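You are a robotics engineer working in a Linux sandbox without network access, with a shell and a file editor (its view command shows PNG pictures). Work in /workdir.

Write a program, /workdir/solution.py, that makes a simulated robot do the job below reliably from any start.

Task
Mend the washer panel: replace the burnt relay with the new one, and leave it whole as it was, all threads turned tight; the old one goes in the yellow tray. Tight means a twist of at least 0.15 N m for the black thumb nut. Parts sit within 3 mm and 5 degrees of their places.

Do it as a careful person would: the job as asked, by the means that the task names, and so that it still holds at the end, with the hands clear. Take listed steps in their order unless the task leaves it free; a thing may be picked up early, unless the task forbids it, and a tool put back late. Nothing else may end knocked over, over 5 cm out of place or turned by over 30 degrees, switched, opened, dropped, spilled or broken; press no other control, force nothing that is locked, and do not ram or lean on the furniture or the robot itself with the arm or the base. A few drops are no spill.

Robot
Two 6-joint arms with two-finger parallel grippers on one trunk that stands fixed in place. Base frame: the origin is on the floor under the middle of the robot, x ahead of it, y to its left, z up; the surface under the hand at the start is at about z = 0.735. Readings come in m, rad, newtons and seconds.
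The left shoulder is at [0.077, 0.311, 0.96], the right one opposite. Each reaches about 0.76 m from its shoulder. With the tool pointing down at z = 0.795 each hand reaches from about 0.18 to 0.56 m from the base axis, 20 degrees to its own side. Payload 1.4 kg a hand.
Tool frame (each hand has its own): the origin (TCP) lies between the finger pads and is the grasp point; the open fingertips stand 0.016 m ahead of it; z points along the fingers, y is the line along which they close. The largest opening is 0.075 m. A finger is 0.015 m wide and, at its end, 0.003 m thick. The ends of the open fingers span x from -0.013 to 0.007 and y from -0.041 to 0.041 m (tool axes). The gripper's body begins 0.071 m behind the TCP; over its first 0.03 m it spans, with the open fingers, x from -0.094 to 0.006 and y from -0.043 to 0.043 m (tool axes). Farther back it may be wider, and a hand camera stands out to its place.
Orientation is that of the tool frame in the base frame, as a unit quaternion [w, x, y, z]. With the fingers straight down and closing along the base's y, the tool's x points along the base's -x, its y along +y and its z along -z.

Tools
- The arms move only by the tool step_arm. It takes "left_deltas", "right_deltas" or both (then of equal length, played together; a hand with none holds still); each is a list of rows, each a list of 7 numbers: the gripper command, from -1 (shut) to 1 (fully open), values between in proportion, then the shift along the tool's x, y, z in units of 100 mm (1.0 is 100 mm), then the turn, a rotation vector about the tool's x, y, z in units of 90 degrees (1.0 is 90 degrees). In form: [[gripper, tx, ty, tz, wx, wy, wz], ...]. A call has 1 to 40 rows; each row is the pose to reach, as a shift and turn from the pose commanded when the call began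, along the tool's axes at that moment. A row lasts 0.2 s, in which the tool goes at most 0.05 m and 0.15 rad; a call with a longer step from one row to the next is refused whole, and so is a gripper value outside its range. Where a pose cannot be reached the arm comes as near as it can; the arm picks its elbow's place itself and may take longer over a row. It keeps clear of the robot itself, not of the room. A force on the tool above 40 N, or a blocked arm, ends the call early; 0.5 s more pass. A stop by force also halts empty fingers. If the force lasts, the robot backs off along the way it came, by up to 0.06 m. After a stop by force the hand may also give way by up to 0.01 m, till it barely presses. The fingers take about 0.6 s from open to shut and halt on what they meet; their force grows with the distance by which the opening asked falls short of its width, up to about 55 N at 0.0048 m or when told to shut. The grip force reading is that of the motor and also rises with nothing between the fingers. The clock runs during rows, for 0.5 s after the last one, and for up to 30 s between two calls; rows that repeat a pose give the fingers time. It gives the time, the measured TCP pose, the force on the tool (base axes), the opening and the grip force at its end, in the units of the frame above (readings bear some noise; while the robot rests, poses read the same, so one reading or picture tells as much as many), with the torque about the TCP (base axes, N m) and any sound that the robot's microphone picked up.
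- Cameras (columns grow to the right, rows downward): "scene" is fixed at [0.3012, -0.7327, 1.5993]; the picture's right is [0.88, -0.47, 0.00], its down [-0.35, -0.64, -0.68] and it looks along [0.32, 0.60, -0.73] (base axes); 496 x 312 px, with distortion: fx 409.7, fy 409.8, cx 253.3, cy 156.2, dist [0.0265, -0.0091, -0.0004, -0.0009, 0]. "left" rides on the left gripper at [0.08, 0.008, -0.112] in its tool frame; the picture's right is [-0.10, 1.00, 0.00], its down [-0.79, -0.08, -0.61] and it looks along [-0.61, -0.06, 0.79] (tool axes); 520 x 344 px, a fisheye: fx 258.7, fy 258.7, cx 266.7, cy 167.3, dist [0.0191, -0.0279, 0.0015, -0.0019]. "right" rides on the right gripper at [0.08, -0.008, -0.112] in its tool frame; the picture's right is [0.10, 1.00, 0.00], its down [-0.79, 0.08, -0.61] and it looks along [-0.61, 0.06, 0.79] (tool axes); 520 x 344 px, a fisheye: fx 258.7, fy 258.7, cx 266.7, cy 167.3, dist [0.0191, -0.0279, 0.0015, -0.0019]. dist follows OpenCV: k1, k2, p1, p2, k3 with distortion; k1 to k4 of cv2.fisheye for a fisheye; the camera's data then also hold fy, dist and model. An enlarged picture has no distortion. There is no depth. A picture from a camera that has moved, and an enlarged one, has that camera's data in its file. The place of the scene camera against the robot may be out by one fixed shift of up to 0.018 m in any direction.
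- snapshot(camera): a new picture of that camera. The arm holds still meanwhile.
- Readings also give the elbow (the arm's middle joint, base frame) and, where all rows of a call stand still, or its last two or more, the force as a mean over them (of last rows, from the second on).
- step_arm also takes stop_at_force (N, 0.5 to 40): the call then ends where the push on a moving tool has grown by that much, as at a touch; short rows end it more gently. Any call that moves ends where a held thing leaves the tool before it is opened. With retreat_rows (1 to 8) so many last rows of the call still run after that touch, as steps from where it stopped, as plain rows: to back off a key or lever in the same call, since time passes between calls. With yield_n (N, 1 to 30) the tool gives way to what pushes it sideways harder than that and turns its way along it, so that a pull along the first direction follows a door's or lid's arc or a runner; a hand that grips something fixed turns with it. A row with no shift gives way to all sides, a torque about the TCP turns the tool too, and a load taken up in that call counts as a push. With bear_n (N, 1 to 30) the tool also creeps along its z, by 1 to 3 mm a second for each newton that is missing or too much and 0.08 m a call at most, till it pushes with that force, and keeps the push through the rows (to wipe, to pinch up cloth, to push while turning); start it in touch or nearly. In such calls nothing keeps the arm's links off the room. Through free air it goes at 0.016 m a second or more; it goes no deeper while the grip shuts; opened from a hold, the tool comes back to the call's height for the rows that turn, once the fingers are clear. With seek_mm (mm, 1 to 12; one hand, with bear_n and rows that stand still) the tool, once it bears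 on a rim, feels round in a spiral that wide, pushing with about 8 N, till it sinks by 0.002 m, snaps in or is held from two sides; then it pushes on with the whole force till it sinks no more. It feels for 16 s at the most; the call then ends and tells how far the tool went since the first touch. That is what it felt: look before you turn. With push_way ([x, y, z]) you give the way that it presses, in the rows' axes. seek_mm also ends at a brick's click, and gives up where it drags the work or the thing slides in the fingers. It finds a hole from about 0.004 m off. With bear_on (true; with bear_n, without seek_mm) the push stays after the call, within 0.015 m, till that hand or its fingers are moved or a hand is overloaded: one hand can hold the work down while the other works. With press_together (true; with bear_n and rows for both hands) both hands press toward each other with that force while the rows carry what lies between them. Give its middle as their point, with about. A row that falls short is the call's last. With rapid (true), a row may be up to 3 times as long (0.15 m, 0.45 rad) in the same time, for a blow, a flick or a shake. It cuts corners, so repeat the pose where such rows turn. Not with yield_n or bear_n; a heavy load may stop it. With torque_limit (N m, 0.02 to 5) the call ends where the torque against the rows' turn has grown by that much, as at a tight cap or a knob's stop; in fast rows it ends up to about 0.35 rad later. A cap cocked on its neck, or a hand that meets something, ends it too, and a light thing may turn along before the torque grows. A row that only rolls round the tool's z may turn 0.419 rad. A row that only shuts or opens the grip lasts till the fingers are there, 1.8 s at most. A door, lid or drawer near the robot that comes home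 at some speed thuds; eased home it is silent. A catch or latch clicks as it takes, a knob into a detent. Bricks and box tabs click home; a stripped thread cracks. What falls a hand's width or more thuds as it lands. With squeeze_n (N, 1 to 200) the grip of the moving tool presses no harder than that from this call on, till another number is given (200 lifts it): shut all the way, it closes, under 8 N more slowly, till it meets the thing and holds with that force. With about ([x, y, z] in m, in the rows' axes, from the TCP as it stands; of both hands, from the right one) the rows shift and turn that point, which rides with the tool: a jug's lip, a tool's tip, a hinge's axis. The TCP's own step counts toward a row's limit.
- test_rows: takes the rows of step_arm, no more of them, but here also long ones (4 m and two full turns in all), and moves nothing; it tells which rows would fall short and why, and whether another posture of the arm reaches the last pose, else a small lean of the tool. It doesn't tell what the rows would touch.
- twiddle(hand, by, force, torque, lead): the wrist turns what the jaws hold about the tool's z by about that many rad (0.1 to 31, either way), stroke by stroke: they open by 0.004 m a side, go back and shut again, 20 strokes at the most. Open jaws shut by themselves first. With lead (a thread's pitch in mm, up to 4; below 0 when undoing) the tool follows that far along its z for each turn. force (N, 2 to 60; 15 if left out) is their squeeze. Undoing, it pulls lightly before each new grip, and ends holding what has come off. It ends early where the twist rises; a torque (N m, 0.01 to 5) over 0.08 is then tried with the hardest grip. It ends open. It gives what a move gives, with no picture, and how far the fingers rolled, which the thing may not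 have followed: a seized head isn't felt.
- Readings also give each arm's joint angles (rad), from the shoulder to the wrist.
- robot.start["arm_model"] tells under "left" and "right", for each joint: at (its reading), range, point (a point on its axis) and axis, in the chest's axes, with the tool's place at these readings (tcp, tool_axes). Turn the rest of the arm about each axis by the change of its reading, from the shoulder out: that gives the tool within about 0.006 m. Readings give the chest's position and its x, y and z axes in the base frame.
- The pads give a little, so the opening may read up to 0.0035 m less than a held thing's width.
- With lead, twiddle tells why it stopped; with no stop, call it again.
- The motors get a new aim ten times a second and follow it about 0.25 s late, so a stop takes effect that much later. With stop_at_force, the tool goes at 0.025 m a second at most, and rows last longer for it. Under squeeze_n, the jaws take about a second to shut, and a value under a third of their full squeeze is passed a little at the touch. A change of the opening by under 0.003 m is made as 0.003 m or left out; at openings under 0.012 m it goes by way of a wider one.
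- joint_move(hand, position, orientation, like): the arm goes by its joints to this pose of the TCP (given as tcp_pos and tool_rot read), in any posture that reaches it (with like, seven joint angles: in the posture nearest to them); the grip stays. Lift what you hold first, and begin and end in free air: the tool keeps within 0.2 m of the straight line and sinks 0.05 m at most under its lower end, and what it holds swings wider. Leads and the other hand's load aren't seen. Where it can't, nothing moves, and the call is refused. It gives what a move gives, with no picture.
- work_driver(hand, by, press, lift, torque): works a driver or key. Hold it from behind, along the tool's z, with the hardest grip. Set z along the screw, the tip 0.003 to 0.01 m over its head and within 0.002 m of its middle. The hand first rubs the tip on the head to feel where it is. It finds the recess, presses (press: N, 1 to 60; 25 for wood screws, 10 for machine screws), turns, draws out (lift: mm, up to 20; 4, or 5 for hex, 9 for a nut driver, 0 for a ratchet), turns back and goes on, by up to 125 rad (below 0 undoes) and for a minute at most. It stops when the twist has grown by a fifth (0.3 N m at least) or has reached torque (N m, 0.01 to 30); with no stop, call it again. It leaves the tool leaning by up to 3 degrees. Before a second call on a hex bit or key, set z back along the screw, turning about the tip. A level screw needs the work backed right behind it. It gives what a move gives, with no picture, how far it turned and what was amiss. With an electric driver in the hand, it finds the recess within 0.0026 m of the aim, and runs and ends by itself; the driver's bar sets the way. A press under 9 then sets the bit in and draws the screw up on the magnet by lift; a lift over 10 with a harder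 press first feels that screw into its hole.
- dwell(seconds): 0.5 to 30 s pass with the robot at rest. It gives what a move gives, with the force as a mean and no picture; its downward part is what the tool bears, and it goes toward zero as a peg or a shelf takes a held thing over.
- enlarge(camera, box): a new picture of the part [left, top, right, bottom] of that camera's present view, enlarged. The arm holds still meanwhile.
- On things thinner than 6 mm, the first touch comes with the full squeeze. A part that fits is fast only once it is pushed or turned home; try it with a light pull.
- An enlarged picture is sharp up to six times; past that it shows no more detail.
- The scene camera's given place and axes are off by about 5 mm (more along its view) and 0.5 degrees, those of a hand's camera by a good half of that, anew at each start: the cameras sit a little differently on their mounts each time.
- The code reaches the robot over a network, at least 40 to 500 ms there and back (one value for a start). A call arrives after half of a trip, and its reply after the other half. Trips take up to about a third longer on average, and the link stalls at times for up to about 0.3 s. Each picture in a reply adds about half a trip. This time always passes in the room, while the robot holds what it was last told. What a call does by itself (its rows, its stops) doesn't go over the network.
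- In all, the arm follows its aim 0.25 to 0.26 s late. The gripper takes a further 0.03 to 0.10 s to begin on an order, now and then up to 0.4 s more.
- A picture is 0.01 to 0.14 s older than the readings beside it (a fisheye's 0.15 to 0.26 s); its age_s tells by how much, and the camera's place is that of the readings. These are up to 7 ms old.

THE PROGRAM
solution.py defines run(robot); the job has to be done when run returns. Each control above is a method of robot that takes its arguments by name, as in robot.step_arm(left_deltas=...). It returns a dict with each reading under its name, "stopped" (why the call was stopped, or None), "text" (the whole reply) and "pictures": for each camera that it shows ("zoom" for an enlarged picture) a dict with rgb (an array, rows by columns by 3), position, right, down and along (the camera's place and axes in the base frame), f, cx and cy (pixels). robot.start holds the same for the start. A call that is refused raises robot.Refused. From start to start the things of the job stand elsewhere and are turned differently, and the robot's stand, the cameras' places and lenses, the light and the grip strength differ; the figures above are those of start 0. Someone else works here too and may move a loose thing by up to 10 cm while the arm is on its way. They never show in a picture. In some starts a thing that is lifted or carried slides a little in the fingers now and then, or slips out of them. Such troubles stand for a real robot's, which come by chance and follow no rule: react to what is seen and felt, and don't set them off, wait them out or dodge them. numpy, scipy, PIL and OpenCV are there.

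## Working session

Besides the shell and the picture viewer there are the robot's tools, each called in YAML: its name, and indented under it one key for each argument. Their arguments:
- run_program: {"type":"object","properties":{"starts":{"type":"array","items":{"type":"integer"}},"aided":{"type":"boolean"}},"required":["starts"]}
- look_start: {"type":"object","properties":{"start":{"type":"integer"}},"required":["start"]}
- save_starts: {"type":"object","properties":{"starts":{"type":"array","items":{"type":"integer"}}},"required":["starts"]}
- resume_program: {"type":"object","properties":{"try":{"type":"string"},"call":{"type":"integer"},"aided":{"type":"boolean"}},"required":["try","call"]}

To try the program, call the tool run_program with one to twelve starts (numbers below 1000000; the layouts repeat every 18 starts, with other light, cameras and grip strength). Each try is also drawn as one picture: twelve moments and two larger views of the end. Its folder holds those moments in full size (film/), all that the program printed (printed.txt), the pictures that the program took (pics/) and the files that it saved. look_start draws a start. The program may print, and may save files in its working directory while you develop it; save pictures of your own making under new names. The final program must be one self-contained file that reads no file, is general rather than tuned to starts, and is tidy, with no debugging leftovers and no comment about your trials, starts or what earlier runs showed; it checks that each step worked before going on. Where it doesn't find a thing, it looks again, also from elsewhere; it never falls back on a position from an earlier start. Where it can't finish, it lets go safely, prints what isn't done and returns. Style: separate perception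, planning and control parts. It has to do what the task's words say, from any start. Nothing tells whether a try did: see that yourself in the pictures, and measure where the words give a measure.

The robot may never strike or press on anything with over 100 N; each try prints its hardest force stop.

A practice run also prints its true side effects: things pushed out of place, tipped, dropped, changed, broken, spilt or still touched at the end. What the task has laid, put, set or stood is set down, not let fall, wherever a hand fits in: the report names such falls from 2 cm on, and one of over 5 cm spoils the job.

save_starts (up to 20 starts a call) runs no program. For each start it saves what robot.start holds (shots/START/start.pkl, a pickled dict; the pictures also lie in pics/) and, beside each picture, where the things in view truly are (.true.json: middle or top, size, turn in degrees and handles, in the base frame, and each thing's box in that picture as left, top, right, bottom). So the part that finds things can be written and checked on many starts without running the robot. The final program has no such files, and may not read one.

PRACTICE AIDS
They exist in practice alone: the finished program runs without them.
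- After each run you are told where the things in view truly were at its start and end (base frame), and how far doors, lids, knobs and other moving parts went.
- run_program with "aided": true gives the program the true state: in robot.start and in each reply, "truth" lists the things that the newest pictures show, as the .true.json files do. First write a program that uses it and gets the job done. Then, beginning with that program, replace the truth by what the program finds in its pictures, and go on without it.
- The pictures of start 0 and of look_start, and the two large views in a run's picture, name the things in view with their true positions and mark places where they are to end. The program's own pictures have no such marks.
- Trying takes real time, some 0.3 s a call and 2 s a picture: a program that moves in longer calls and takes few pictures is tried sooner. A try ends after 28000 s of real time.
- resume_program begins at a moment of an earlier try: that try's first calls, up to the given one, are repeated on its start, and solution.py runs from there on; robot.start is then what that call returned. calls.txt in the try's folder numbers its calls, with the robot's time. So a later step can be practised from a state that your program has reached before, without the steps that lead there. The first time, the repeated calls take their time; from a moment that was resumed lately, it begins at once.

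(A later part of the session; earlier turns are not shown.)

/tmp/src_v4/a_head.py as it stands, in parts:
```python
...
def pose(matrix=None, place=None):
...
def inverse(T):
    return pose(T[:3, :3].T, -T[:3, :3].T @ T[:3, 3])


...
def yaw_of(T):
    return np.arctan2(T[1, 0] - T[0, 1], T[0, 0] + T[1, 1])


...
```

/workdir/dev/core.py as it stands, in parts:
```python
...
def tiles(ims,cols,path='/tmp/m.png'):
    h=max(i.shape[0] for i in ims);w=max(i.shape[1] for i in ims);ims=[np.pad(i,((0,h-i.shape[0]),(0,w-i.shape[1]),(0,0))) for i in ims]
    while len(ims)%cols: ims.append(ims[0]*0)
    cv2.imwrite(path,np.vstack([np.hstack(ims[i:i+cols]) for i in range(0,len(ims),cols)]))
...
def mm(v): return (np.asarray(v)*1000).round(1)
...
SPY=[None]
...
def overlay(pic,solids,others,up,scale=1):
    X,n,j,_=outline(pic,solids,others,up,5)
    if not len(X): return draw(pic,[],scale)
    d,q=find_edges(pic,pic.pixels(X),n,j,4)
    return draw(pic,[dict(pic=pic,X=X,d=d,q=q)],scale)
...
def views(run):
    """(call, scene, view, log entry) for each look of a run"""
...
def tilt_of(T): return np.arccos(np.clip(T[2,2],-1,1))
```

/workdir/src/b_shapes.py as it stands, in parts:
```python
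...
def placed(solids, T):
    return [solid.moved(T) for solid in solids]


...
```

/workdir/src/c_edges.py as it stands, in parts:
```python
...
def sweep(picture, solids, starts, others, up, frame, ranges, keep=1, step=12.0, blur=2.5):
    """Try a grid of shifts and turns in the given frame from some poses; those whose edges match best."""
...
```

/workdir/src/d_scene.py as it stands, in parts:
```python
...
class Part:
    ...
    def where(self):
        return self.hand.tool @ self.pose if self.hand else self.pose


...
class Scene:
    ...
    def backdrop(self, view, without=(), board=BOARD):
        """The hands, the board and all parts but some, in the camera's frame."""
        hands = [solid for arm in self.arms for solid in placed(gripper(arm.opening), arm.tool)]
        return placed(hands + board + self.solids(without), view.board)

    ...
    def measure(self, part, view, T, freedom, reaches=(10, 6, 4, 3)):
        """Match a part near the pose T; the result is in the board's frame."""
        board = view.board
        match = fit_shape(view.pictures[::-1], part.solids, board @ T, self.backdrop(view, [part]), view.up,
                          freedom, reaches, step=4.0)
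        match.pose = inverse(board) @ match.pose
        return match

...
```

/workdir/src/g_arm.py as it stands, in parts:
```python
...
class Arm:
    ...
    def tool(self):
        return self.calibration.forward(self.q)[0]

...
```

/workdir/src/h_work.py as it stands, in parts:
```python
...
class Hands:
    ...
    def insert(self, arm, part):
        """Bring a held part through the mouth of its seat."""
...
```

```bash
cd /workdir; cat src/g_arm.py; cat dev/core.py
```

```text
# ======================================================================================
# Control: one arm
# ======================================================================================

ROUGH_BOARD = np.array([0.5, 0.0, 0.735])                        # in the robot's base frame
FRAME_TOP, FRAME_FRONT, TRUNK_FRONT = 0.86, 0.17, 0.11           # how far the robot's own body reaches, with a margin
STIFFNESS = np.array([80.0, 80.0, 80.0, 10.0, 10.0, 10.0])       # N m per rad of each joint


class Arm:
    """Moves by joint commands that make up for the joints' friction and softness."""

    def __init__(self, robot, side):
        self.robot, self.side = robot, side
        self.outward = 1 if side == 'left' else -1
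        self.chain = Chain(robot.start, side)
        self.calibration = self.partner = None
        self.friction = np.array([0.006, 0.026, 0.016, 0.010, 0.011, 0.011])     # rad of command
        self.sag = np.zeros(6)
        self.width = FULL_OPENING
        self.load, self.heard = None, ''
        self.read(robot.start)
        self.command = self.q.copy()
        self.calibration = Calibration(self.chain, pose(None, -ROUGH_BOARD), self.q)
        self.camera_data = robot.start['pictures'][side]
        self.mount = inverse(camera_pose(self.camera_data)) @ self.chain.forward(self.q)[0]

    def read(self, reply):
        keys = {'position': 'tcp_pos', 'orientation': 'tool_rot', 'like': 'joint angles'}
        self.reading = {name: reply[f'{self.side}_{key}'] for name, key in keys.items()}
        q = np.array(self.reading['like'])[JOINTS]
        T, J = self.chain.forward(q)
        miss = np.array(self.reading['position']) - T[:3, 3]
        self.q = q + J[:3].T @ np.linalg.solve(J[:3] @ J[:3].T + 0.02 * np.eye(3), miss)
        self.opening = reply[f'{self.side}_opening']
        self.force = np.array(reply[f'{self.side}_ft_force'])
        self.heard += str(reply.get('heard', ''))
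        if self.calibration:
            self.calibration.follow(self.q)

    def take_in(self, reply):
        """Read a reply for both arms; False if the call was stopped, which ends the push of both."""
        self.read(reply)
        self.partner.read(reply)
        if reply['stopped']:
            self.command, self.partner.command = self.q.copy(), self.partner.q.copy()
        if self.emptied():
            raise Trouble(f'the {self.side} hand has lost what it held')
        return not reply['stopped']

    def emptied(self):
        return self.load is not None and self.opening < self.load - 0.007

    def heard_of(self, *sounds):
        return any(sound in self.heard for sound in sounds)

    @property
    def tool(self):
        return self.calibration.forward(self.q)[0]

    @property
    def tip(self):
        return carry(self.tool, TIP)

    def is_at(self, target, sideways=6 * MM, height=5.5 * MM):
        error = self.tip - carry(target, TIP)
        return np.linalg.norm(error[:2]) < sideways and abs(error[2]) < height

    def bearing_of(self, place):
        """The way from the shoulder to a place."""
        way = place - carry(self.calibration.foot(), self.chain.points[0])
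        return np.arctan2(way[1], way[0])

    def solve(self, target):
        """Joint angles, well within their limits, for a pose of the tool, or None."""
        bearing = self.bearing_of(target[:3, 3])
        roll = wrap(bearing - np.arctan2(-target[0, 1], target[1, 1]))
        q = solve_joints(self.calibration.forward, target, [-bearing, 0.6, 1.3, 1.0, np.pi / 2, roll])
        return q if q is not None and self.within_limits(q, 0.15) and self.clear_of_robot(q) else None

    def clear_of_robot(self, q):
        centres, radii = self.calibration.balls(q, FULL_OPENING)
        x, _, z = carry(inverse(self.calibration.foot()), centres).T - radii
        return q[2] < MOST_BEND and (x > np.where(z < FRAME_TOP, FRAME_FRONT, TRUNK_FRONT)).all()

    def reaches(self, target):
        return self.solve(target) is not None

    def bend(self, target):
        """How far the elbow is bent with the tool at a pose; 0 if that is out of reach."""
        q = self.solve(target)
        return 0.0 if q is None else q[2]

    def joints_for(self, target, near=None):
        q = solve_joints(self.calibration.forward, target, self.q if near is None else near)
        if q is None or not self.within_limits(q, 0.02):
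            raise Trouble(f'the {self.side} hand cannot reach {target[:3, 3].round(3)}')
        return q

    def within_limits(self, q, margin):
        low, high = self.chain.limits.T
        return bool((q > low + margin).all() and (q < high - margin).all() and q[2] > 0.3 + margin)

    def play(self, commands, widths=None, **options):
        """Send joint commands as rows, adding rows where a step would be too long."""
        widths = [self.width] * len(commands) if widths is None else widths
        low, high = self.chain.limits.T
        low = np.maximum(low + 0.005, [-9, -9, 0.3, -9, -9, -9])
        steps, last, stride = [], self.command, 3 if options.get('rapid') else 1
        for q, width in zip(commands, widths):
            q = np.clip(q, low, high - 0.005)
            move = gap(self.chain.forward(q)[0], self.chain.forward(last)[0])
            count = int(max(np.linalg.norm(move[:3]) / 0.044, np.linalg.norm(move[3:]) / 0.14) / stride) + 1
            steps += [(last + (q - last) * (k + 1) / count, width) for k in range(count)]
            last = q
        for first in range(0, len(steps), 40):
            origin, rows = inverse(self.chain.forward(self.command)[0]), []
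            for q, width in steps[first:first + 40]:
                row = origin @ self.chain.forward(q)[0]
                rows.append([float(v) for v in (np.clip(2 * width / FULL_OPENING - 1, -1, 1), *row[:3, 3] * 10,
                                                *turn_of(row[:3, :3]) / (np.pi / 2))])
            reply = self.robot.step_arm(**{f'{self.side}_deltas': rows}, **options)
            self.command, self.width = q, width
            if not self.take_in(reply):
                return False
            if any('out of reach' in key for key in reply):
                self.restart()
                return False
        return True

    def restart(self):
        """Make the measured pose the commanded one, whatever the command was; False if that is refused."""
        try:
            reply = self.robot.joint_move(hand=self.side, **self.reading)
        except self.robot.Refused:
            return False
        self.command = self.q.copy()
        self.take_in(reply)
        return True

    def settle(self):
        for _ in range(5):
            before = self.q
            self.take_in(self.robot.dwell(seconds=0.5))
            if np.abs(self.q - before).max() < 0.004:
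                break

    def lead(self, path, start=None):
        """Commands that run ahead of a joint path by the friction of the joints that move."""
        moves = np.diff([self.q if start is None else start, *path], axis=0)
        return np.array(path) + self.sag + self.friction * np.clip(moves / 0.0004, -1, 1)

    def follow(self, path, free=True):
        """Go along a joint path and come to rest at its end, or give False. A move in free air teaches the friction."""
        before, commands = self.q, self.lead(path)
        end, ahead = path[-1], commands[-1] - path[-1] - self.sag
        arrived = self.play([*commands, commands[-1], commands[-1], end + self.sag + 0.3 * ahead])
        if arrived and free:
            last = end - (path[-8] if len(path) >= 8 else before)
            sliding = (np.abs(ahead) > 0.99 * self.friction) & (last * np.sign(ahead) > 0.015)
            miss = sliding * np.clip(end - self.q, -0.008, 0.008)
            self.friction = np.maximum(self.friction + 0.15 * miss * np.sign(ahead), 0.002)
            self.sag += 0.15 * miss
        return arrived

    def line(self, target, pace=0.01, start=None):
        """The joint path of a straight move of the tool, easing in and out."""
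        path = [self.q if start is None else start]
        here = self.calibration.forward(path[0])[0]
        move = gap(target, here)
        for s in eased(int(1.5 * max(np.linalg.norm(move[:3]) / pace, np.linalg.norm(move[3:]) / (4 * pace))) + 2):
            path.append(self.joints_for(nudged(here, move * s), path[-1]))
        return path[1:]

    def arc(self, target, start, pace=0.03):
        """The path of a move that is straight in the joints."""
        end = self.solve(target)
        if end is None:
            raise Trouble(f'the {self.side} hand cannot reach {target[:3, 3].round(3)}')
        way = np.linalg.norm(target[:3, 3] - self.calibration.forward(start)[0][:3, 3])
        return [start + (end - start) * s for s in eased(int(1.5 * max(way, np.abs(end - start).max() / 3) / pace) + 2)]

    def lift(self, height, pace=0.01):
        """The path straight up, or that of the shoulder alone where the arm would be overstretched."""
        try:
            return self.line(shifted(self.tool, UP * height), pace)
        except Trouble:
            return [self.q + np.eye(6)[1] * height / self.swing(TIP)[2] * s for s in eased(6)]

    def rise(self, height, pace=0.01):
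        self.follow(self.lift(height, pace), free=False)

    def glide(self, target, pace=0.01, free=True):
        self.follow(self.line(target, pace), free)

    def trim(self, target, point, tolerance, height=1.5 * MM, tries=6, spin=0.025):
        """Bring a point of the tool to its place in the target by short pushes on single joints."""
        goal, boost = carry(target, point), np.zeros(6)
        for _ in range(tries):
            T, J = self.calibration.forward(self.q)
            J = np.vstack([J[:3] - skew(T[:3, :3] @ point) @ J[3:], J[3:]])
            error = np.r_[goal - carry(T, point), gap(target, T)[3:]]
            flat, turn = np.linalg.norm(error[:2]), np.linalg.norm(error[3:])
            if flat < tolerance and abs(error[2]) < height and turn < 0.025 and abs(error[5]) < spin:
                return True
            coarse = flat > 3 * MM or abs(error[2]) > height or turn > 0.025
            used = np.array([coarse] * 3 + [True] * 3)
            weight = np.array([1, 1, 0.7 * coarse, 0.05, 0.05, 0.05])
            A = J * weight[:, None] * used
            wanted = np.linalg.solve(A.T @ A + 0.02 ** 2 * np.eye(6), A.T @ (error * weight))
            way = np.sign(wanted) * (np.abs(wanted) > [0.002, 0.002, 0.003, 0.0009, 0.0012, spin / 3])
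            before, push = self.q, np.abs(way) * wanted + way * (self.friction + boost)
            self.play([before + self.sag + push * s for s in (0.6, 1, 1, 1, 0.3)])
            stuck = (way != 0) & ((self.q - before) * way < 0.3 * np.abs(wanted))
            boost = np.where(stuck, boost + 0.002, 0.0)
        return False

    def swing(self, point):
        """How a point of the tool moves for each radian of the shoulder's lift."""
        T, J = self.calibration.forward(self.q)
        return J[:3, 1] + np.cross(J[3:, 1], T[:3, :3] @ point)

    def dip(self, point, depth):
        """Lower a point of the tool by the shoulder alone, so that no other joint's friction leads it astray."""
        move = np.eye(6)[1] * depth / -self.swing(point)[2]
        commands = self.lead([self.q + move * s for s in (0.3, 0.6, 0.85, 1)])
        self.play([*commands, commands[-1]])

    def set_width(self, width, squeeze=None):
        self.load = None
        self.play([self.command], [width], **({} if squeeze is None else {'squeeze_n': squeeze}))

    def ramp(self, command, rows):
        return self.play([self.command + (command - self.command) * s for s in eased(rows)])

    def relax(self):
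        """Take all push off the motors."""
        lag = np.abs(self.command - self.q).max()
        if lag < 0.1 or not self.restart():
            self.ramp(self.q + self.sag, 2 + int(lag / 0.05))

    def bearing(self, q, force, point, torque=(0, 0, 0)):
        """How far the commands must lie beyond q for the tool to exert a force at a point of its own."""
        T, J = self.calibration.forward(q)
        return J.T @ np.r_[force, np.cross(T[:3, :3] @ point, force) + torque] / STIFFNESS

    def picture(self, aim, half):
        """An enlarged picture about a point in the camera's frame; half is its half width in px."""
        data = self.camera_data
        off = np.hypot(aim[0], aim[1]) + 1e-9
        centre = np.array([data['cx'], data['cy']]) + data['f'] * np.arctan2(off, aim[2]) * aim[:2] / off
        centre = np.clip(centre, half, np.array(data['rgb'].shape[1::-1]) - half)
        frame = [int(v) for v in (*(centre - half), *(centre + half))]
        return Picture(self.robot.enlarge(camera=self.side, box=frame)['pictures']['zoom'])


def eased(count):
    s = np.arange(1, count + 1) / count
    return s * s * (3 - 2 * s)


import glob,pickle,time,sys,os
for _f in sorted(glob.glob('/workdir/src/[a-z]_*.py')):
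    exec(compile(open(_f).read(),_f,'exec'))
np.set_printoptions(precision=4,suppress=True,linewidth=170)
class Spy:
    """counts calls and logs replies"""
    def __init__(s,robot,n=0): s._r=robot;s.start=robot.start;s.Refused=robot.Refused;s.n=n;s.log=[];s.arms={}
    def __getattr__(s,k):
        f=getattr(s._r,k)
        def g(**kw):
            r=f(**kw);s.n+=1
            ex={a:b for a,b in r.items() if not (a.startswith(('left_','right_','chest')) or a in('text','pictures','time_s','stopped','truth') or a=='stops so far' or a.startswith('stopped in') or 'joints allow' in a or 'times; it has' in a)}
            if ex or r['stopped']: print(f'   [{s.n}] {k}:',r['stopped'],ex)
            e=dict(n=s.n,kind=k,kw=kw,r={a:b for a,b in r.items() if a!='text'})
            if k=='enlarge' and kw['camera'] in s.arms:
                a=s.arms[kw['camera']];e.update(q=a.q,qc=a.command,opening=a.opening,mount=a.mount,tool=a.tool if a.calibration else None)
            s.log.append(e)
            return r
        return g
def checkpoint(spy,name,state):
    rs=[(a,a.robot,a.reply) for a in spy.arms.values()]
    for a,_,_ in rs: a.robot=None;a.reply=None
    pickle.dump((spy.n,spy.arms,state),open(f'ck_{name}.pkl','wb'))
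    for a,r,p in rs: a.robot=r;a.reply=p
    print(f'== checkpoint {name} at call {spy.n}')
def restore(robot,path):
    n,arms,state=pickle.load(open(path,'rb'))
    spy=Spy(robot,n);spy.arms=arms
    for a in arms.values(): a.robot=spy
    return spy,arms,state
def save(spy): pickle.dump(spy.log,open('log.pkl','wb'))
def truth(robot,name): return [t for t in robot.start['truth'] if t['name']==name]
def tool_at(place,yaw,lean,point=(0,0,0.016)):
    R=rotation(UP*yaw)@rotation([0,-lean,0])@np.diag([-1.,1,-1])
    return pose(R,np.array(place)-R@point)
def draw(pic,infos,scale=2):
    im=cv2.resize(pic.rgb[...,::-1].astype(np.uint8),None,fx=scale,fy=scale,interpolation=cv2.INTER_CUBIC)
    for o in infos:
        if o['pic'] is not pic: continue
        for uv,d,q in zip(pic.pixels(o['X']),o['d'],o['q']):
            c=(0,255,0) if q>0 and abs(d)<1.3 else (0,0,255) if q>0 else (255,0,255)
            cv2.circle(im,tuple(int(round(((a+.5)*scale-.5)*16)) for a in uv),int(8*scale+4),c,-1,cv2.LINE_AA,4)
    return im
def render(pic,solids,up):
    u,v=np.meshgrid(np.arange(pic.size[0]),np.arange(pic.size[1]))
    _,w,n=cast(solids,pic.rays(np.c_[u.ravel(),v.ravel()]))
    return shade(solids,w,n,up).reshape(*u.shape,3)[...,::-1].astype(np.uint8)
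def ortho(pic,board,z,xr,yr,ppm=4,grid=10):
    ys=np.arange(yr[1],yr[0],-1/ppm);xs=np.arange(xr[1],xr[0],-1/ppm)
    Y,X=np.meshgrid(ys,xs)
    uv=pic.pixels(carry(board,np.stack([X,Y,np.full_like(X,z)],-1)/1000)).astype(np.float32)
    im=cv2.remap(np.ascontiguousarray(pic.rgb[...,::-1]).astype(np.uint8),uv[...,0],uv[...,1],cv2.INTER_CUBIC)
    if grid:
        ov=im.copy()
        gy=range(int(np.ceil(yr[0]/grid))*grid,int(yr[1])+1,grid);gx=range(int(np.ceil(xr[0]/grid))*grid,int(xr[1])+1,grid)
        for y in gy: c=int(round((yr[1]-y)*ppm));cv2.line(ov,(c,0),(c,im.shape[0]),(255,0,255),1)
        for x in gx: c=int(round((xr[1]-x)*ppm));cv2.line(ov,(0,c),(im.shape[1],c),(255,0,255),1)
        im=cv2.addWeighted(im,0.7,ov,0.3,0)
        for y in gy: cv2.putText(im,str(y),(int(round((yr[1]-y)*ppm))+1,10),0,0.35,(0,255,255),1)
        for x in gx: cv2.putText(im,str(x),(0,int(round((xr[1]-x)*ppm))-1),0,0.35,(0,255,255),1)
    return im
def tiles(ims,cols,path='/tmp/m.png'):
    h=max(i.shape[0] for i in ims);w=max(i.shape[1] for i in ims);ims=[np.pad(i,((0,h-i.shape[0]),(0,w-i.shape[1]),(0,0))) for i in ims]
    while len(ims)%cols: ims.append(ims[0]*0)
    cv2.imwrite(path,np.vstack([np.hstack(ims[i:i+cols]) for i in range(0,len(ims),cols)]))
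def radial(arm,p):
    d=np.array(p)-carry(arm.calibration.base,arm.chain.points[0]);return np.arctan2(d[1],d[0])
def mm(v): return (np.asarray(v)*1000).round(1)
def tr(reply,name,base):
    return [(mm(carry(base,t['centre'])).tolist(),t['yaw'],t.get('tilt')) for t in reply['truth'] if t['name']==name]
def about(T,c,angle,rise=0):
    return upright(np.array(c)+UP*rise,angle)@pose(None,-np.array(c))@T
def put_down(a,T,push=3):
    a.glide(shifted(T,[0,0,0.004]));q0=a.joints_for(T)
    a.play([a.lead([q0])[0]+a.bearing(q0,-UP*push*s,TIP) for s in(0.3,0.6,1,1)]+[q0])
def survey(sc,a,poses,aim,half=50):
    for T in poses:
        a.swing(a.joints_for(T));sc.look(a,halves=(150,));a.picture(carry(a.mount@inverse(a.tool),aim),half)
# ---------------- instrumentation
import functools
VERB=[1]
def _wrap(cls,name,post):
    f=getattr(cls,name);static=isinstance(cls.__dict__[name],staticmethod)
    def g(*a,**k):
        st=post(None,a,k,True)
        r=f(*a,**k);post((r,st),a,k,False);return r
    setattr(cls,name,staticmethod(g) if static else g)
SPY=[None]
def _adopt(r,a,k,pre):
    sc,v,m=a
    if pre: return v.arm.tool
    print(f'  [{SPY[0].n if SPY[0] else 0}] look {v.arm.side[0]} n={m.count} s={m.share:.2f}',mm(gap(v.arm.tool,r[1])) if r[0] else 'LOST',mm(m.slides) if r[0] and np.abs(m.slides*np.tile([1,1,.12],len(m.slides)//3)).max()>.0011 else '')
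_wrap(Scene,'adopt',_adopt)
def _refit(r,a,k,pre):
    sc,p,v=a[:3]
    if pre: return p.where()
    m=LASTM[0]
    print(f'     refit {p.name} n={m.count} s={m.share:.2f}',mm(gap(p.where(),r[1])),'at',mm(p.where()[:3,3]))
LASTM=[None]
def _measure(r,a,k,pre):
    if not pre:
        LASTM[0]=r[0]
_wrap(Scene,'measure',_measure);_wrap(Scene,'refit',_refit)
TN={'fascia':'white fascia','knob':'programme knob','left nut':'black thumb nut','right nut':'black thumb nut','hood':'amber splash hood','burnt relay':'burnt relay','new relay':'new relay','tray':'yellow tray','housing':'control panel housing'}
def true_pose(name,near=None):
    for e in SPY[0].log[::-1]:
        T=e['r'].get('truth')
        if T:
            b=[t for t in T if t['name']=='panel kit board'];c=[t for t in T if t['name']==TN[name]]
            if b and c:
                B=inverse(upright([*b[0]['centre'][:2],0.735],(b[0]['yaw']+90)*DEG))
                L=[(mm(carry(B,t['centre'])-UP*t['size'][2]/2).round().tolist(),wrap(t['yaw']+90,360),t.get('tilt')) for t in c]
                return min(L,key=lambda l:np.linalg.norm(np.array(l[0])-mm(near))) if near is not None else L
            return None
def _spot(r,a,k,pre):
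    if not pre:
        p=a[1];print(f'     spot {p.name}',r[0],(mm(p.pose[:3,3]),round(yaw_of(p.pose)/DEG),*(() if p.standing else (f'LYING{p.tip/DEG:.0f}',)),*([f'tilt{tilt_of(p.pose)/DEG:.0f}'] if p.fallen else [])) if r[0] else '','true',true_pose(p.name,a[3]) if SPY[0] else '')
_wrap(Scene,'spot',_spot)
def _mount(r,a,k,pre):
    if pre: return a[0].mount
    print('  mount',a[0].side,r[0],mm(gap(inverse(r[1])@a[0].mount,np.eye(4))))
_wrap(Scene,'mount_camera',_mount)
def _trim(r,a,k,pre):
    if pre: return SPY[0].n,carry(a[1],a[2])-carry(a[0].tool,a[2])
    if SPY[0].n>r[1][0]: print('     trim',r[0],SPY[0].n-r[1][0],mm(r[1][1]),'->',mm(carry(a[1],a[2])-carry(a[0].tool,a[2])),mm(gap(a[1],a[0].tool)[3:]).round())
_wrap(Arm,'trim',_trim)
TRACE=[0];HH=[None]
def _play(r,a,k,pre):
    if not pre and TRACE[0]:
        arm=a[0];print(f'      [{SPY[0].n}] {arm.side[0]} F',arm.force,'lag',mm(arm.command-arm.q).round(),'o',arm.opening,*[(mm(p.where()[:3,3]).tolist(),true_pose(p.name,p.where()[:3,3])) for p in HH[0].scene.parts if p.hand is arm])
_wrap(Arm,'play',_play)
def traced(cls,name):
    def post(r,a,k,pre): TRACE[0]+=1 if pre else -1
    _wrap(cls,name,post)
def overlay(pic,solids,others,up,scale=1):
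    X,n,j,_=outline(pic,solids,others,up,5)
    if not len(X): return draw(pic,[],scale)
    d,q=find_edges(pic,pic.pixels(X),n,j,4)
    return draw(pic,[dict(pic=pic,X=X,d=d,q=q)],scale)
def dump(H,name):
    spy=SPY[0]
    for a in(H.left,H.right): a.robot=None
    pickle.dump((spy.n,H),open(f'ck_{name}.pkl','wb'))
    for a in(H.left,H.right): a.robot=spy
    print(f'== checkpoint {name} call {spy.n} t={max([e["r"].get("time_s",0) for e in spy.log]+[0])}',flush=True)
def attach(robot,H,n):
    spy=SPY[0]=Spy(robot,n);HH[0]=H
    for a in(H.left,H.right): a.robot=spy;spy.arms[a.side]=a
    return spy
def load(robot,path):
    n,H=pickle.load(open('/workdir/runs/'+path,'rb'));attach(robot,H,n);return H
def _look(r,a,k,pre):
    if not pre and SPY[0]:
        sc,arm=a[0],a[1]
        SPY[0].log[-1]['scene']=dict(n=len(r[0].pictures),aim=a[2],tools={x.side:(x.tool,x.opening,x.mount) for x in sc.arms},parts={p.name:(p.pose,p.hand.side if p.hand else None,p.fitted) for p in sc.parts},rest=sc.new_relay.rest,rests={p.name:(p.rest,p.fallen) for p in sc.parts})
_wrap(Scene,'look',_look)
class Still:
    def __init__(s,side,tool,opening,mount): s.side,s.tool,s.opening,s.mount=side,tool,opening,mount
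def views(run):
    """(call, scene, view, log entry) for each look of a run"""
    L=pickle.load(open(f'/workdir/runs/{run}/log.pkl','rb'));out={}
    for i,e in enumerate(L):
        if 'scene' in e:
            d=e['scene'];arms={k:Still(k,*v) for k,v in d['tools'].items()};sc=Scene(list(arms.values()))
            for p in sc.parts: p.pose,h,p.fitted=d['parts'][p.name];p.hand=arms.get(h)
            sc.new_relay.lay(d.get('rest',STANDING))
            for p in sc.parts:
                if 'rests' in d: p.lay(d['rests'][p.name][0]);p.fallen=d['rests'][p.name][1]
            e['after']=[Picture(x['r']['pictures']['zoom']) for x in itertools.takewhile(lambda x:x['kind']=='enlarge',L[i+1:])]
            out[e['n']]=sc,View(arms[e['kw']['camera']],[Picture(x['r']['pictures']['zoom']) for x in L[i+1-d['n']:i+1]]),e
    return out
def respot(run,n,name,radius=0.03,show=None):
    """replay spot() on a logged look, with the logged close-ups"""
    V=views(run) if isinstance(run,str) else run
    sc,v,e=V[n];part=[p for p in sc.parts if p.name==name][0];centre=e['scene']['aim']
    floor,gains=sc.floor(centre,part),white_balance(v.pictures[0],sc.backdrop(v),v.up)
    yaws=(0 if part.pose is None else yaw_of(part.pose))+np.arange(-90,90,5)*DEG*(part.period>0)
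    out=[]
    for T in sc.candidates(part,v,centre,radius+part.size[1],np.unique(yaws),3,floor,[part]):
        aim=carry(v.board@T,UP*part.size[2]/2)
        pics=[p for p in e['after'] if np.linalg.norm(p.pixels(aim)-260)<120]
        close=View(v.arm,pics[:1] or v.pictures[:1]);m=sc.stand(part,close,T)
        print(n,name,'cand',mm(T[:3,3]),round(yaw_of(T)/DEG),'closeup' if pics else 'wide','->',mm(m.pose[:3,3]),round(yaw_of(m.pose)/DEG),m.count,round(m.share,2),sc.colour_fits(part,close,m.pose,gains),gains.round(2))
        out.append(overlay(close.pictures[0],placed(part.solids,close.board@m.pose),sc.backdrop(close,[part]),v.up))
    return [v.pictures[0].rgb[...,::-1].astype(np.uint8)]+out

def tilt_of(T): return np.arccos(np.clip(T[2,2],-1,1))
```

```bash
cd /workdir; awk '/###### 9/,0' runs/046_start251/dev.txt | cut -c1-220 | head -150
```

```text
###### 9 plug the new relay in
  [253] look r n=133 s=0.97 [-2.5 -2.6 -1.4 -7.3 -2.4  0.8] 
     spot new relay True (array([-125.8,  241.7,    1.6]), 89) true ([-125.0, 242.0, -0.0], 89.0, 0)
     trim True 1 [-2.1 -2.5 -3. ] -> [-0.6 -0.8 -0.8] [-1. -0. -1.]
 [258] close new relay True o 0.0201 [-125.3  241.7    1.6] ([-124.0, 242.0, 0.0], 89.0, 0)
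  [262] look r n=1040 s=0.95 [-0.4 -0.  -0.6 -2.3  4.9  0.1] 
     refit new relay n=93 s=0.75 [  6.   -0.2  -5.4  -4.6 349.9   2.6] at [ 3.4 85.  30. ]
  [266] look r n=537 s=0.75 [-2.1  0.3 -1.2 -6.7  2.6 -7.4] 
     refit new relay n=91 s=0.77 [ 2.1 -0.1 -0.2  1.9  0.3  0.2] at [ 3.5 82.1 24.6]
     trim False 4 [-2.4  1.   1.9] -> [1.5 0.2 2.1] [ 1. -8.  4.]
     trim True 2 [1.5 0.2 2.1] -> [ 0.1 -0.1  1.1] [-3. -4.  5.]
      [273] r F [-2.5 -2.6  3.1] lag [-1. 29. -4. -3.  2. -1.] o 0.0201 ([0.6, 82.9, 23.7], ([-10.0, 84.0, 26.0], 0.0, 20))
      [274] r F [-1.3 -0.3  4.6] lag [ -2.  32.  17. -33.   2. -19.] o 0.0201 ([0.2, 81.7, 21.3], ([-11.0, 83.0, 24.0], 0.0, 20))
      [275] r F [-1.4  0.5  5.8] lag [ -2.  32.  13. -23. -16.  -5.] o 0.0201 ([0.9, 81.2, 21.1], ([-11.0, 83.0, 24.0], 1.0, 20))
 [275] lower new relay True o 0.0201 [ 0.9 81.2 21.1] ([-11.0, 83.0, 24.0], 1.0, 20)
  [278] look r n=404 s=0.72 [-1.1  1.5  0.6 -1.1 -2.2 -0.8] 
     refit new relay n=69 s=0.40 [-0.   0.   0.   1.   0.  -0.1] at [-0.2 82.6 21.8]
   [282] step_arm: stopped in row 2 (right hand): the arm was blocked; the commanded pose is now the measured one {}
   [283] step_arm: stopped in row 4 (right hand): the arm was blocked; the commanded pose is now the measured one {}
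 [290] push_home new relay False o 0.0201 [-1.5 84.2 20.9] ([-11.0, 84.0, 24.0], 1.0, 21)
!!! [290] Trouble: the new relay does not snap in in ['fit']
== checkpoint t1 call 290 t=693.7
!!! [293] Trouble: no place to set the new relay down in ['empty_hands', 'set_down']
== checkpoint t2 call 293 t=698.3
!!! [296] Trouble: no place to set the new relay down in ['empty_hands', 'set_down']
== checkpoint t3 call 296 t=702.9
!!! [298] Trouble: no place to set the new relay down in ['empty_hands', 'set_down']
== checkpoint t4 call 298 t=705.1
FAILED
```

```bash
cd /workdir; for s in 234 238 240 241 244 245 247 250; do echo "== $s"; grep -E '^######|lower |!!!' runs/046_start$s/dev.txt | awk '/###### 9/,0' | cut -c1-150 | awk '/^######/{printf "\n%s %s: ",$2,$4; next} /!!!/{printf "[TROUBLE] "; next} {printf "%s ", ($0 ~ /True/)?"ok":"MISS"}'; echo; done
```

```text
== 234

9 the: ok 
10 the: ok 
11 the: ok 
12 the: ok [TROUBLE] ok 
13 the: ok 
14 the: ok 
15 the: 
== 238

9 the: ok 
10 the: ok 
11 the: ok 
12 the: ok 
13 the: ok 
14 the: ok 
15 the: 
== 240

9 the: ok 
10 the: MISS ok 
11 the: ok 
12 the: ok 
13 the: ok 
14 the: ok 
15 the: 
== 241

9 the: ok 
10 the: ok 
11 the: ok 
12 the: ok 
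13 the: ok 
14 the: ok 
15 the: 
== 244

9 the: MISS ok [TROUBLE] ok 
10 the: ok 
11 the: ok 
12 the: ok 
13 the: ok 
14 the: ok 
15 the: 
== 245

9 the: ok 
10 the: ok 
11 the: ok 
12 the: MISS ok 
13 the: ok 
14 the: MISS ok 
15 the: 
== 247

9 the: ok 
10 the: ok 
11 the: ok 
12 the: ok 
13 the: ok 
14 the: ok 
15 the: 
== 250

9 the: ok 
10 the: ok 
11 the: ok 
12 the: ok 
13 the: ok 
14 the: ok 
15 the: 
```

```bash
cd /workdir; cat > /tmp/r1.py <<'E'
import sys;sys.path.insert(0,'/workdir/dev')
from core import *
import core
class S: n=0;log=[]
core.SPY[0]=S
run,n,name=sys.argv[1],int(sys.argv[2]),sys.argv[3]
V=views(run);sc,v,e=V[n];part=[p for p in sc.parts if p.name==name][0]
T0=part.where();print('believed',mm(T0[:3,3]),tilt_of(T0)/DEG,'in tool',mm(part.pose[:3,3]),'tool lean',np.arccos(-part.hand.tool[2,2])/DEG, 'yaw',yaw_of(T0)/DEG)
m=sc.measure(part,v,T0,HELD);print('local',m.count,m.share,mm(gap(m.pose,T0)))
board,slides=v.board,np.arange(-9,9.1,1.5)*MM
gs=sweep(v.pictures[-1],part.solids,[board@T0],sc.backdrop(v,[part]),v.up,board@part.hand.tool,[slides,0,slides,0,np.arange(-20,21,2.5)*DEG,0],blur=4,keep=3)
ims=[v.pictures[0].rgb[...,::-1].astype(np.uint8),v.pictures[-1].rgb[...,::-1].astype(np.uint8),overlay(v.pictures[-1],placed(part.solids,board@m.pose),sc.backdrop(v,[part]),v.up)]
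for g in gs:
    o=sc.measure(part,v,inverse(board)@g,HELD);print('other',o.count,o.share,mm(gap(o.pose,T0)))
    ims.append(overlay(v.pictures[-1],placed(part.solids,board@o.pose),sc.backdrop(v,[part]),v.up))
tiles(ims,3)
E
python3 /tmp/r1.py 046_start251 262 'new relay'; awk '/###### 1 /,/###### 2/' runs/046_start251/dev.txt | cut -c1-200
```

```text
believed [-2.6 85.2 35.4] 0.48948078816241886 in tool [ 6.2  0.  24.9] tool lean 35.53863931748118 yaw 0.7488919932037196
local 83 0.48255813953488375 [-1.6 -0.2  1.2  0.8  1.8 -0.1]
other 93 0.75 [  6.   -0.2  -5.4  -4.6 349.9   2.6]
other 84 0.6086956521739131 [ -3.9  -0.2  -0.8  -4.  349.1   2. ]
other 129 0.581081081081081 [ -1.4  -0.2   1.4  -0.3 -38.   -0.3]
###### 1 stand the new relay on its pins
  [29] look l n=190 s=0.83 [ 2.1 -2.4 -2.1  3.8  4.5  7. ] 
     spot new relay True (array([-113.7,  259.2,    0.9]), 108, 'LYING90') true ([-113.0, 260.0, -0.0], 108.0, 90)
     trim True 1 [5.2 0.1 2.1] -> [ 0.7 -0.4  0.7] [-4.  5.  1.]
 [33] close new relay True o 0.0201 [-114.3  259.1    0.9] ([-113.0, 260.0, -0.0], 108.0, 90)
 [38] let_go new relay  o 0.036 [-125.9  247.3    9.1] ([-124.0, 242.0, -0.0], 89.0, 0)
  [41] look l n=233 s=0.98 [-0.2  0.8  0.4 -0.9 -0.6  3. ] 
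     spot new relay True (array([-124.4,  240.7,    0. ]), 89) true ([-124.0, 242.0, -0.0], 89.0, 0)
== checkpoint 2 call 42 t=87.2
###### 2 pull the knob off
```

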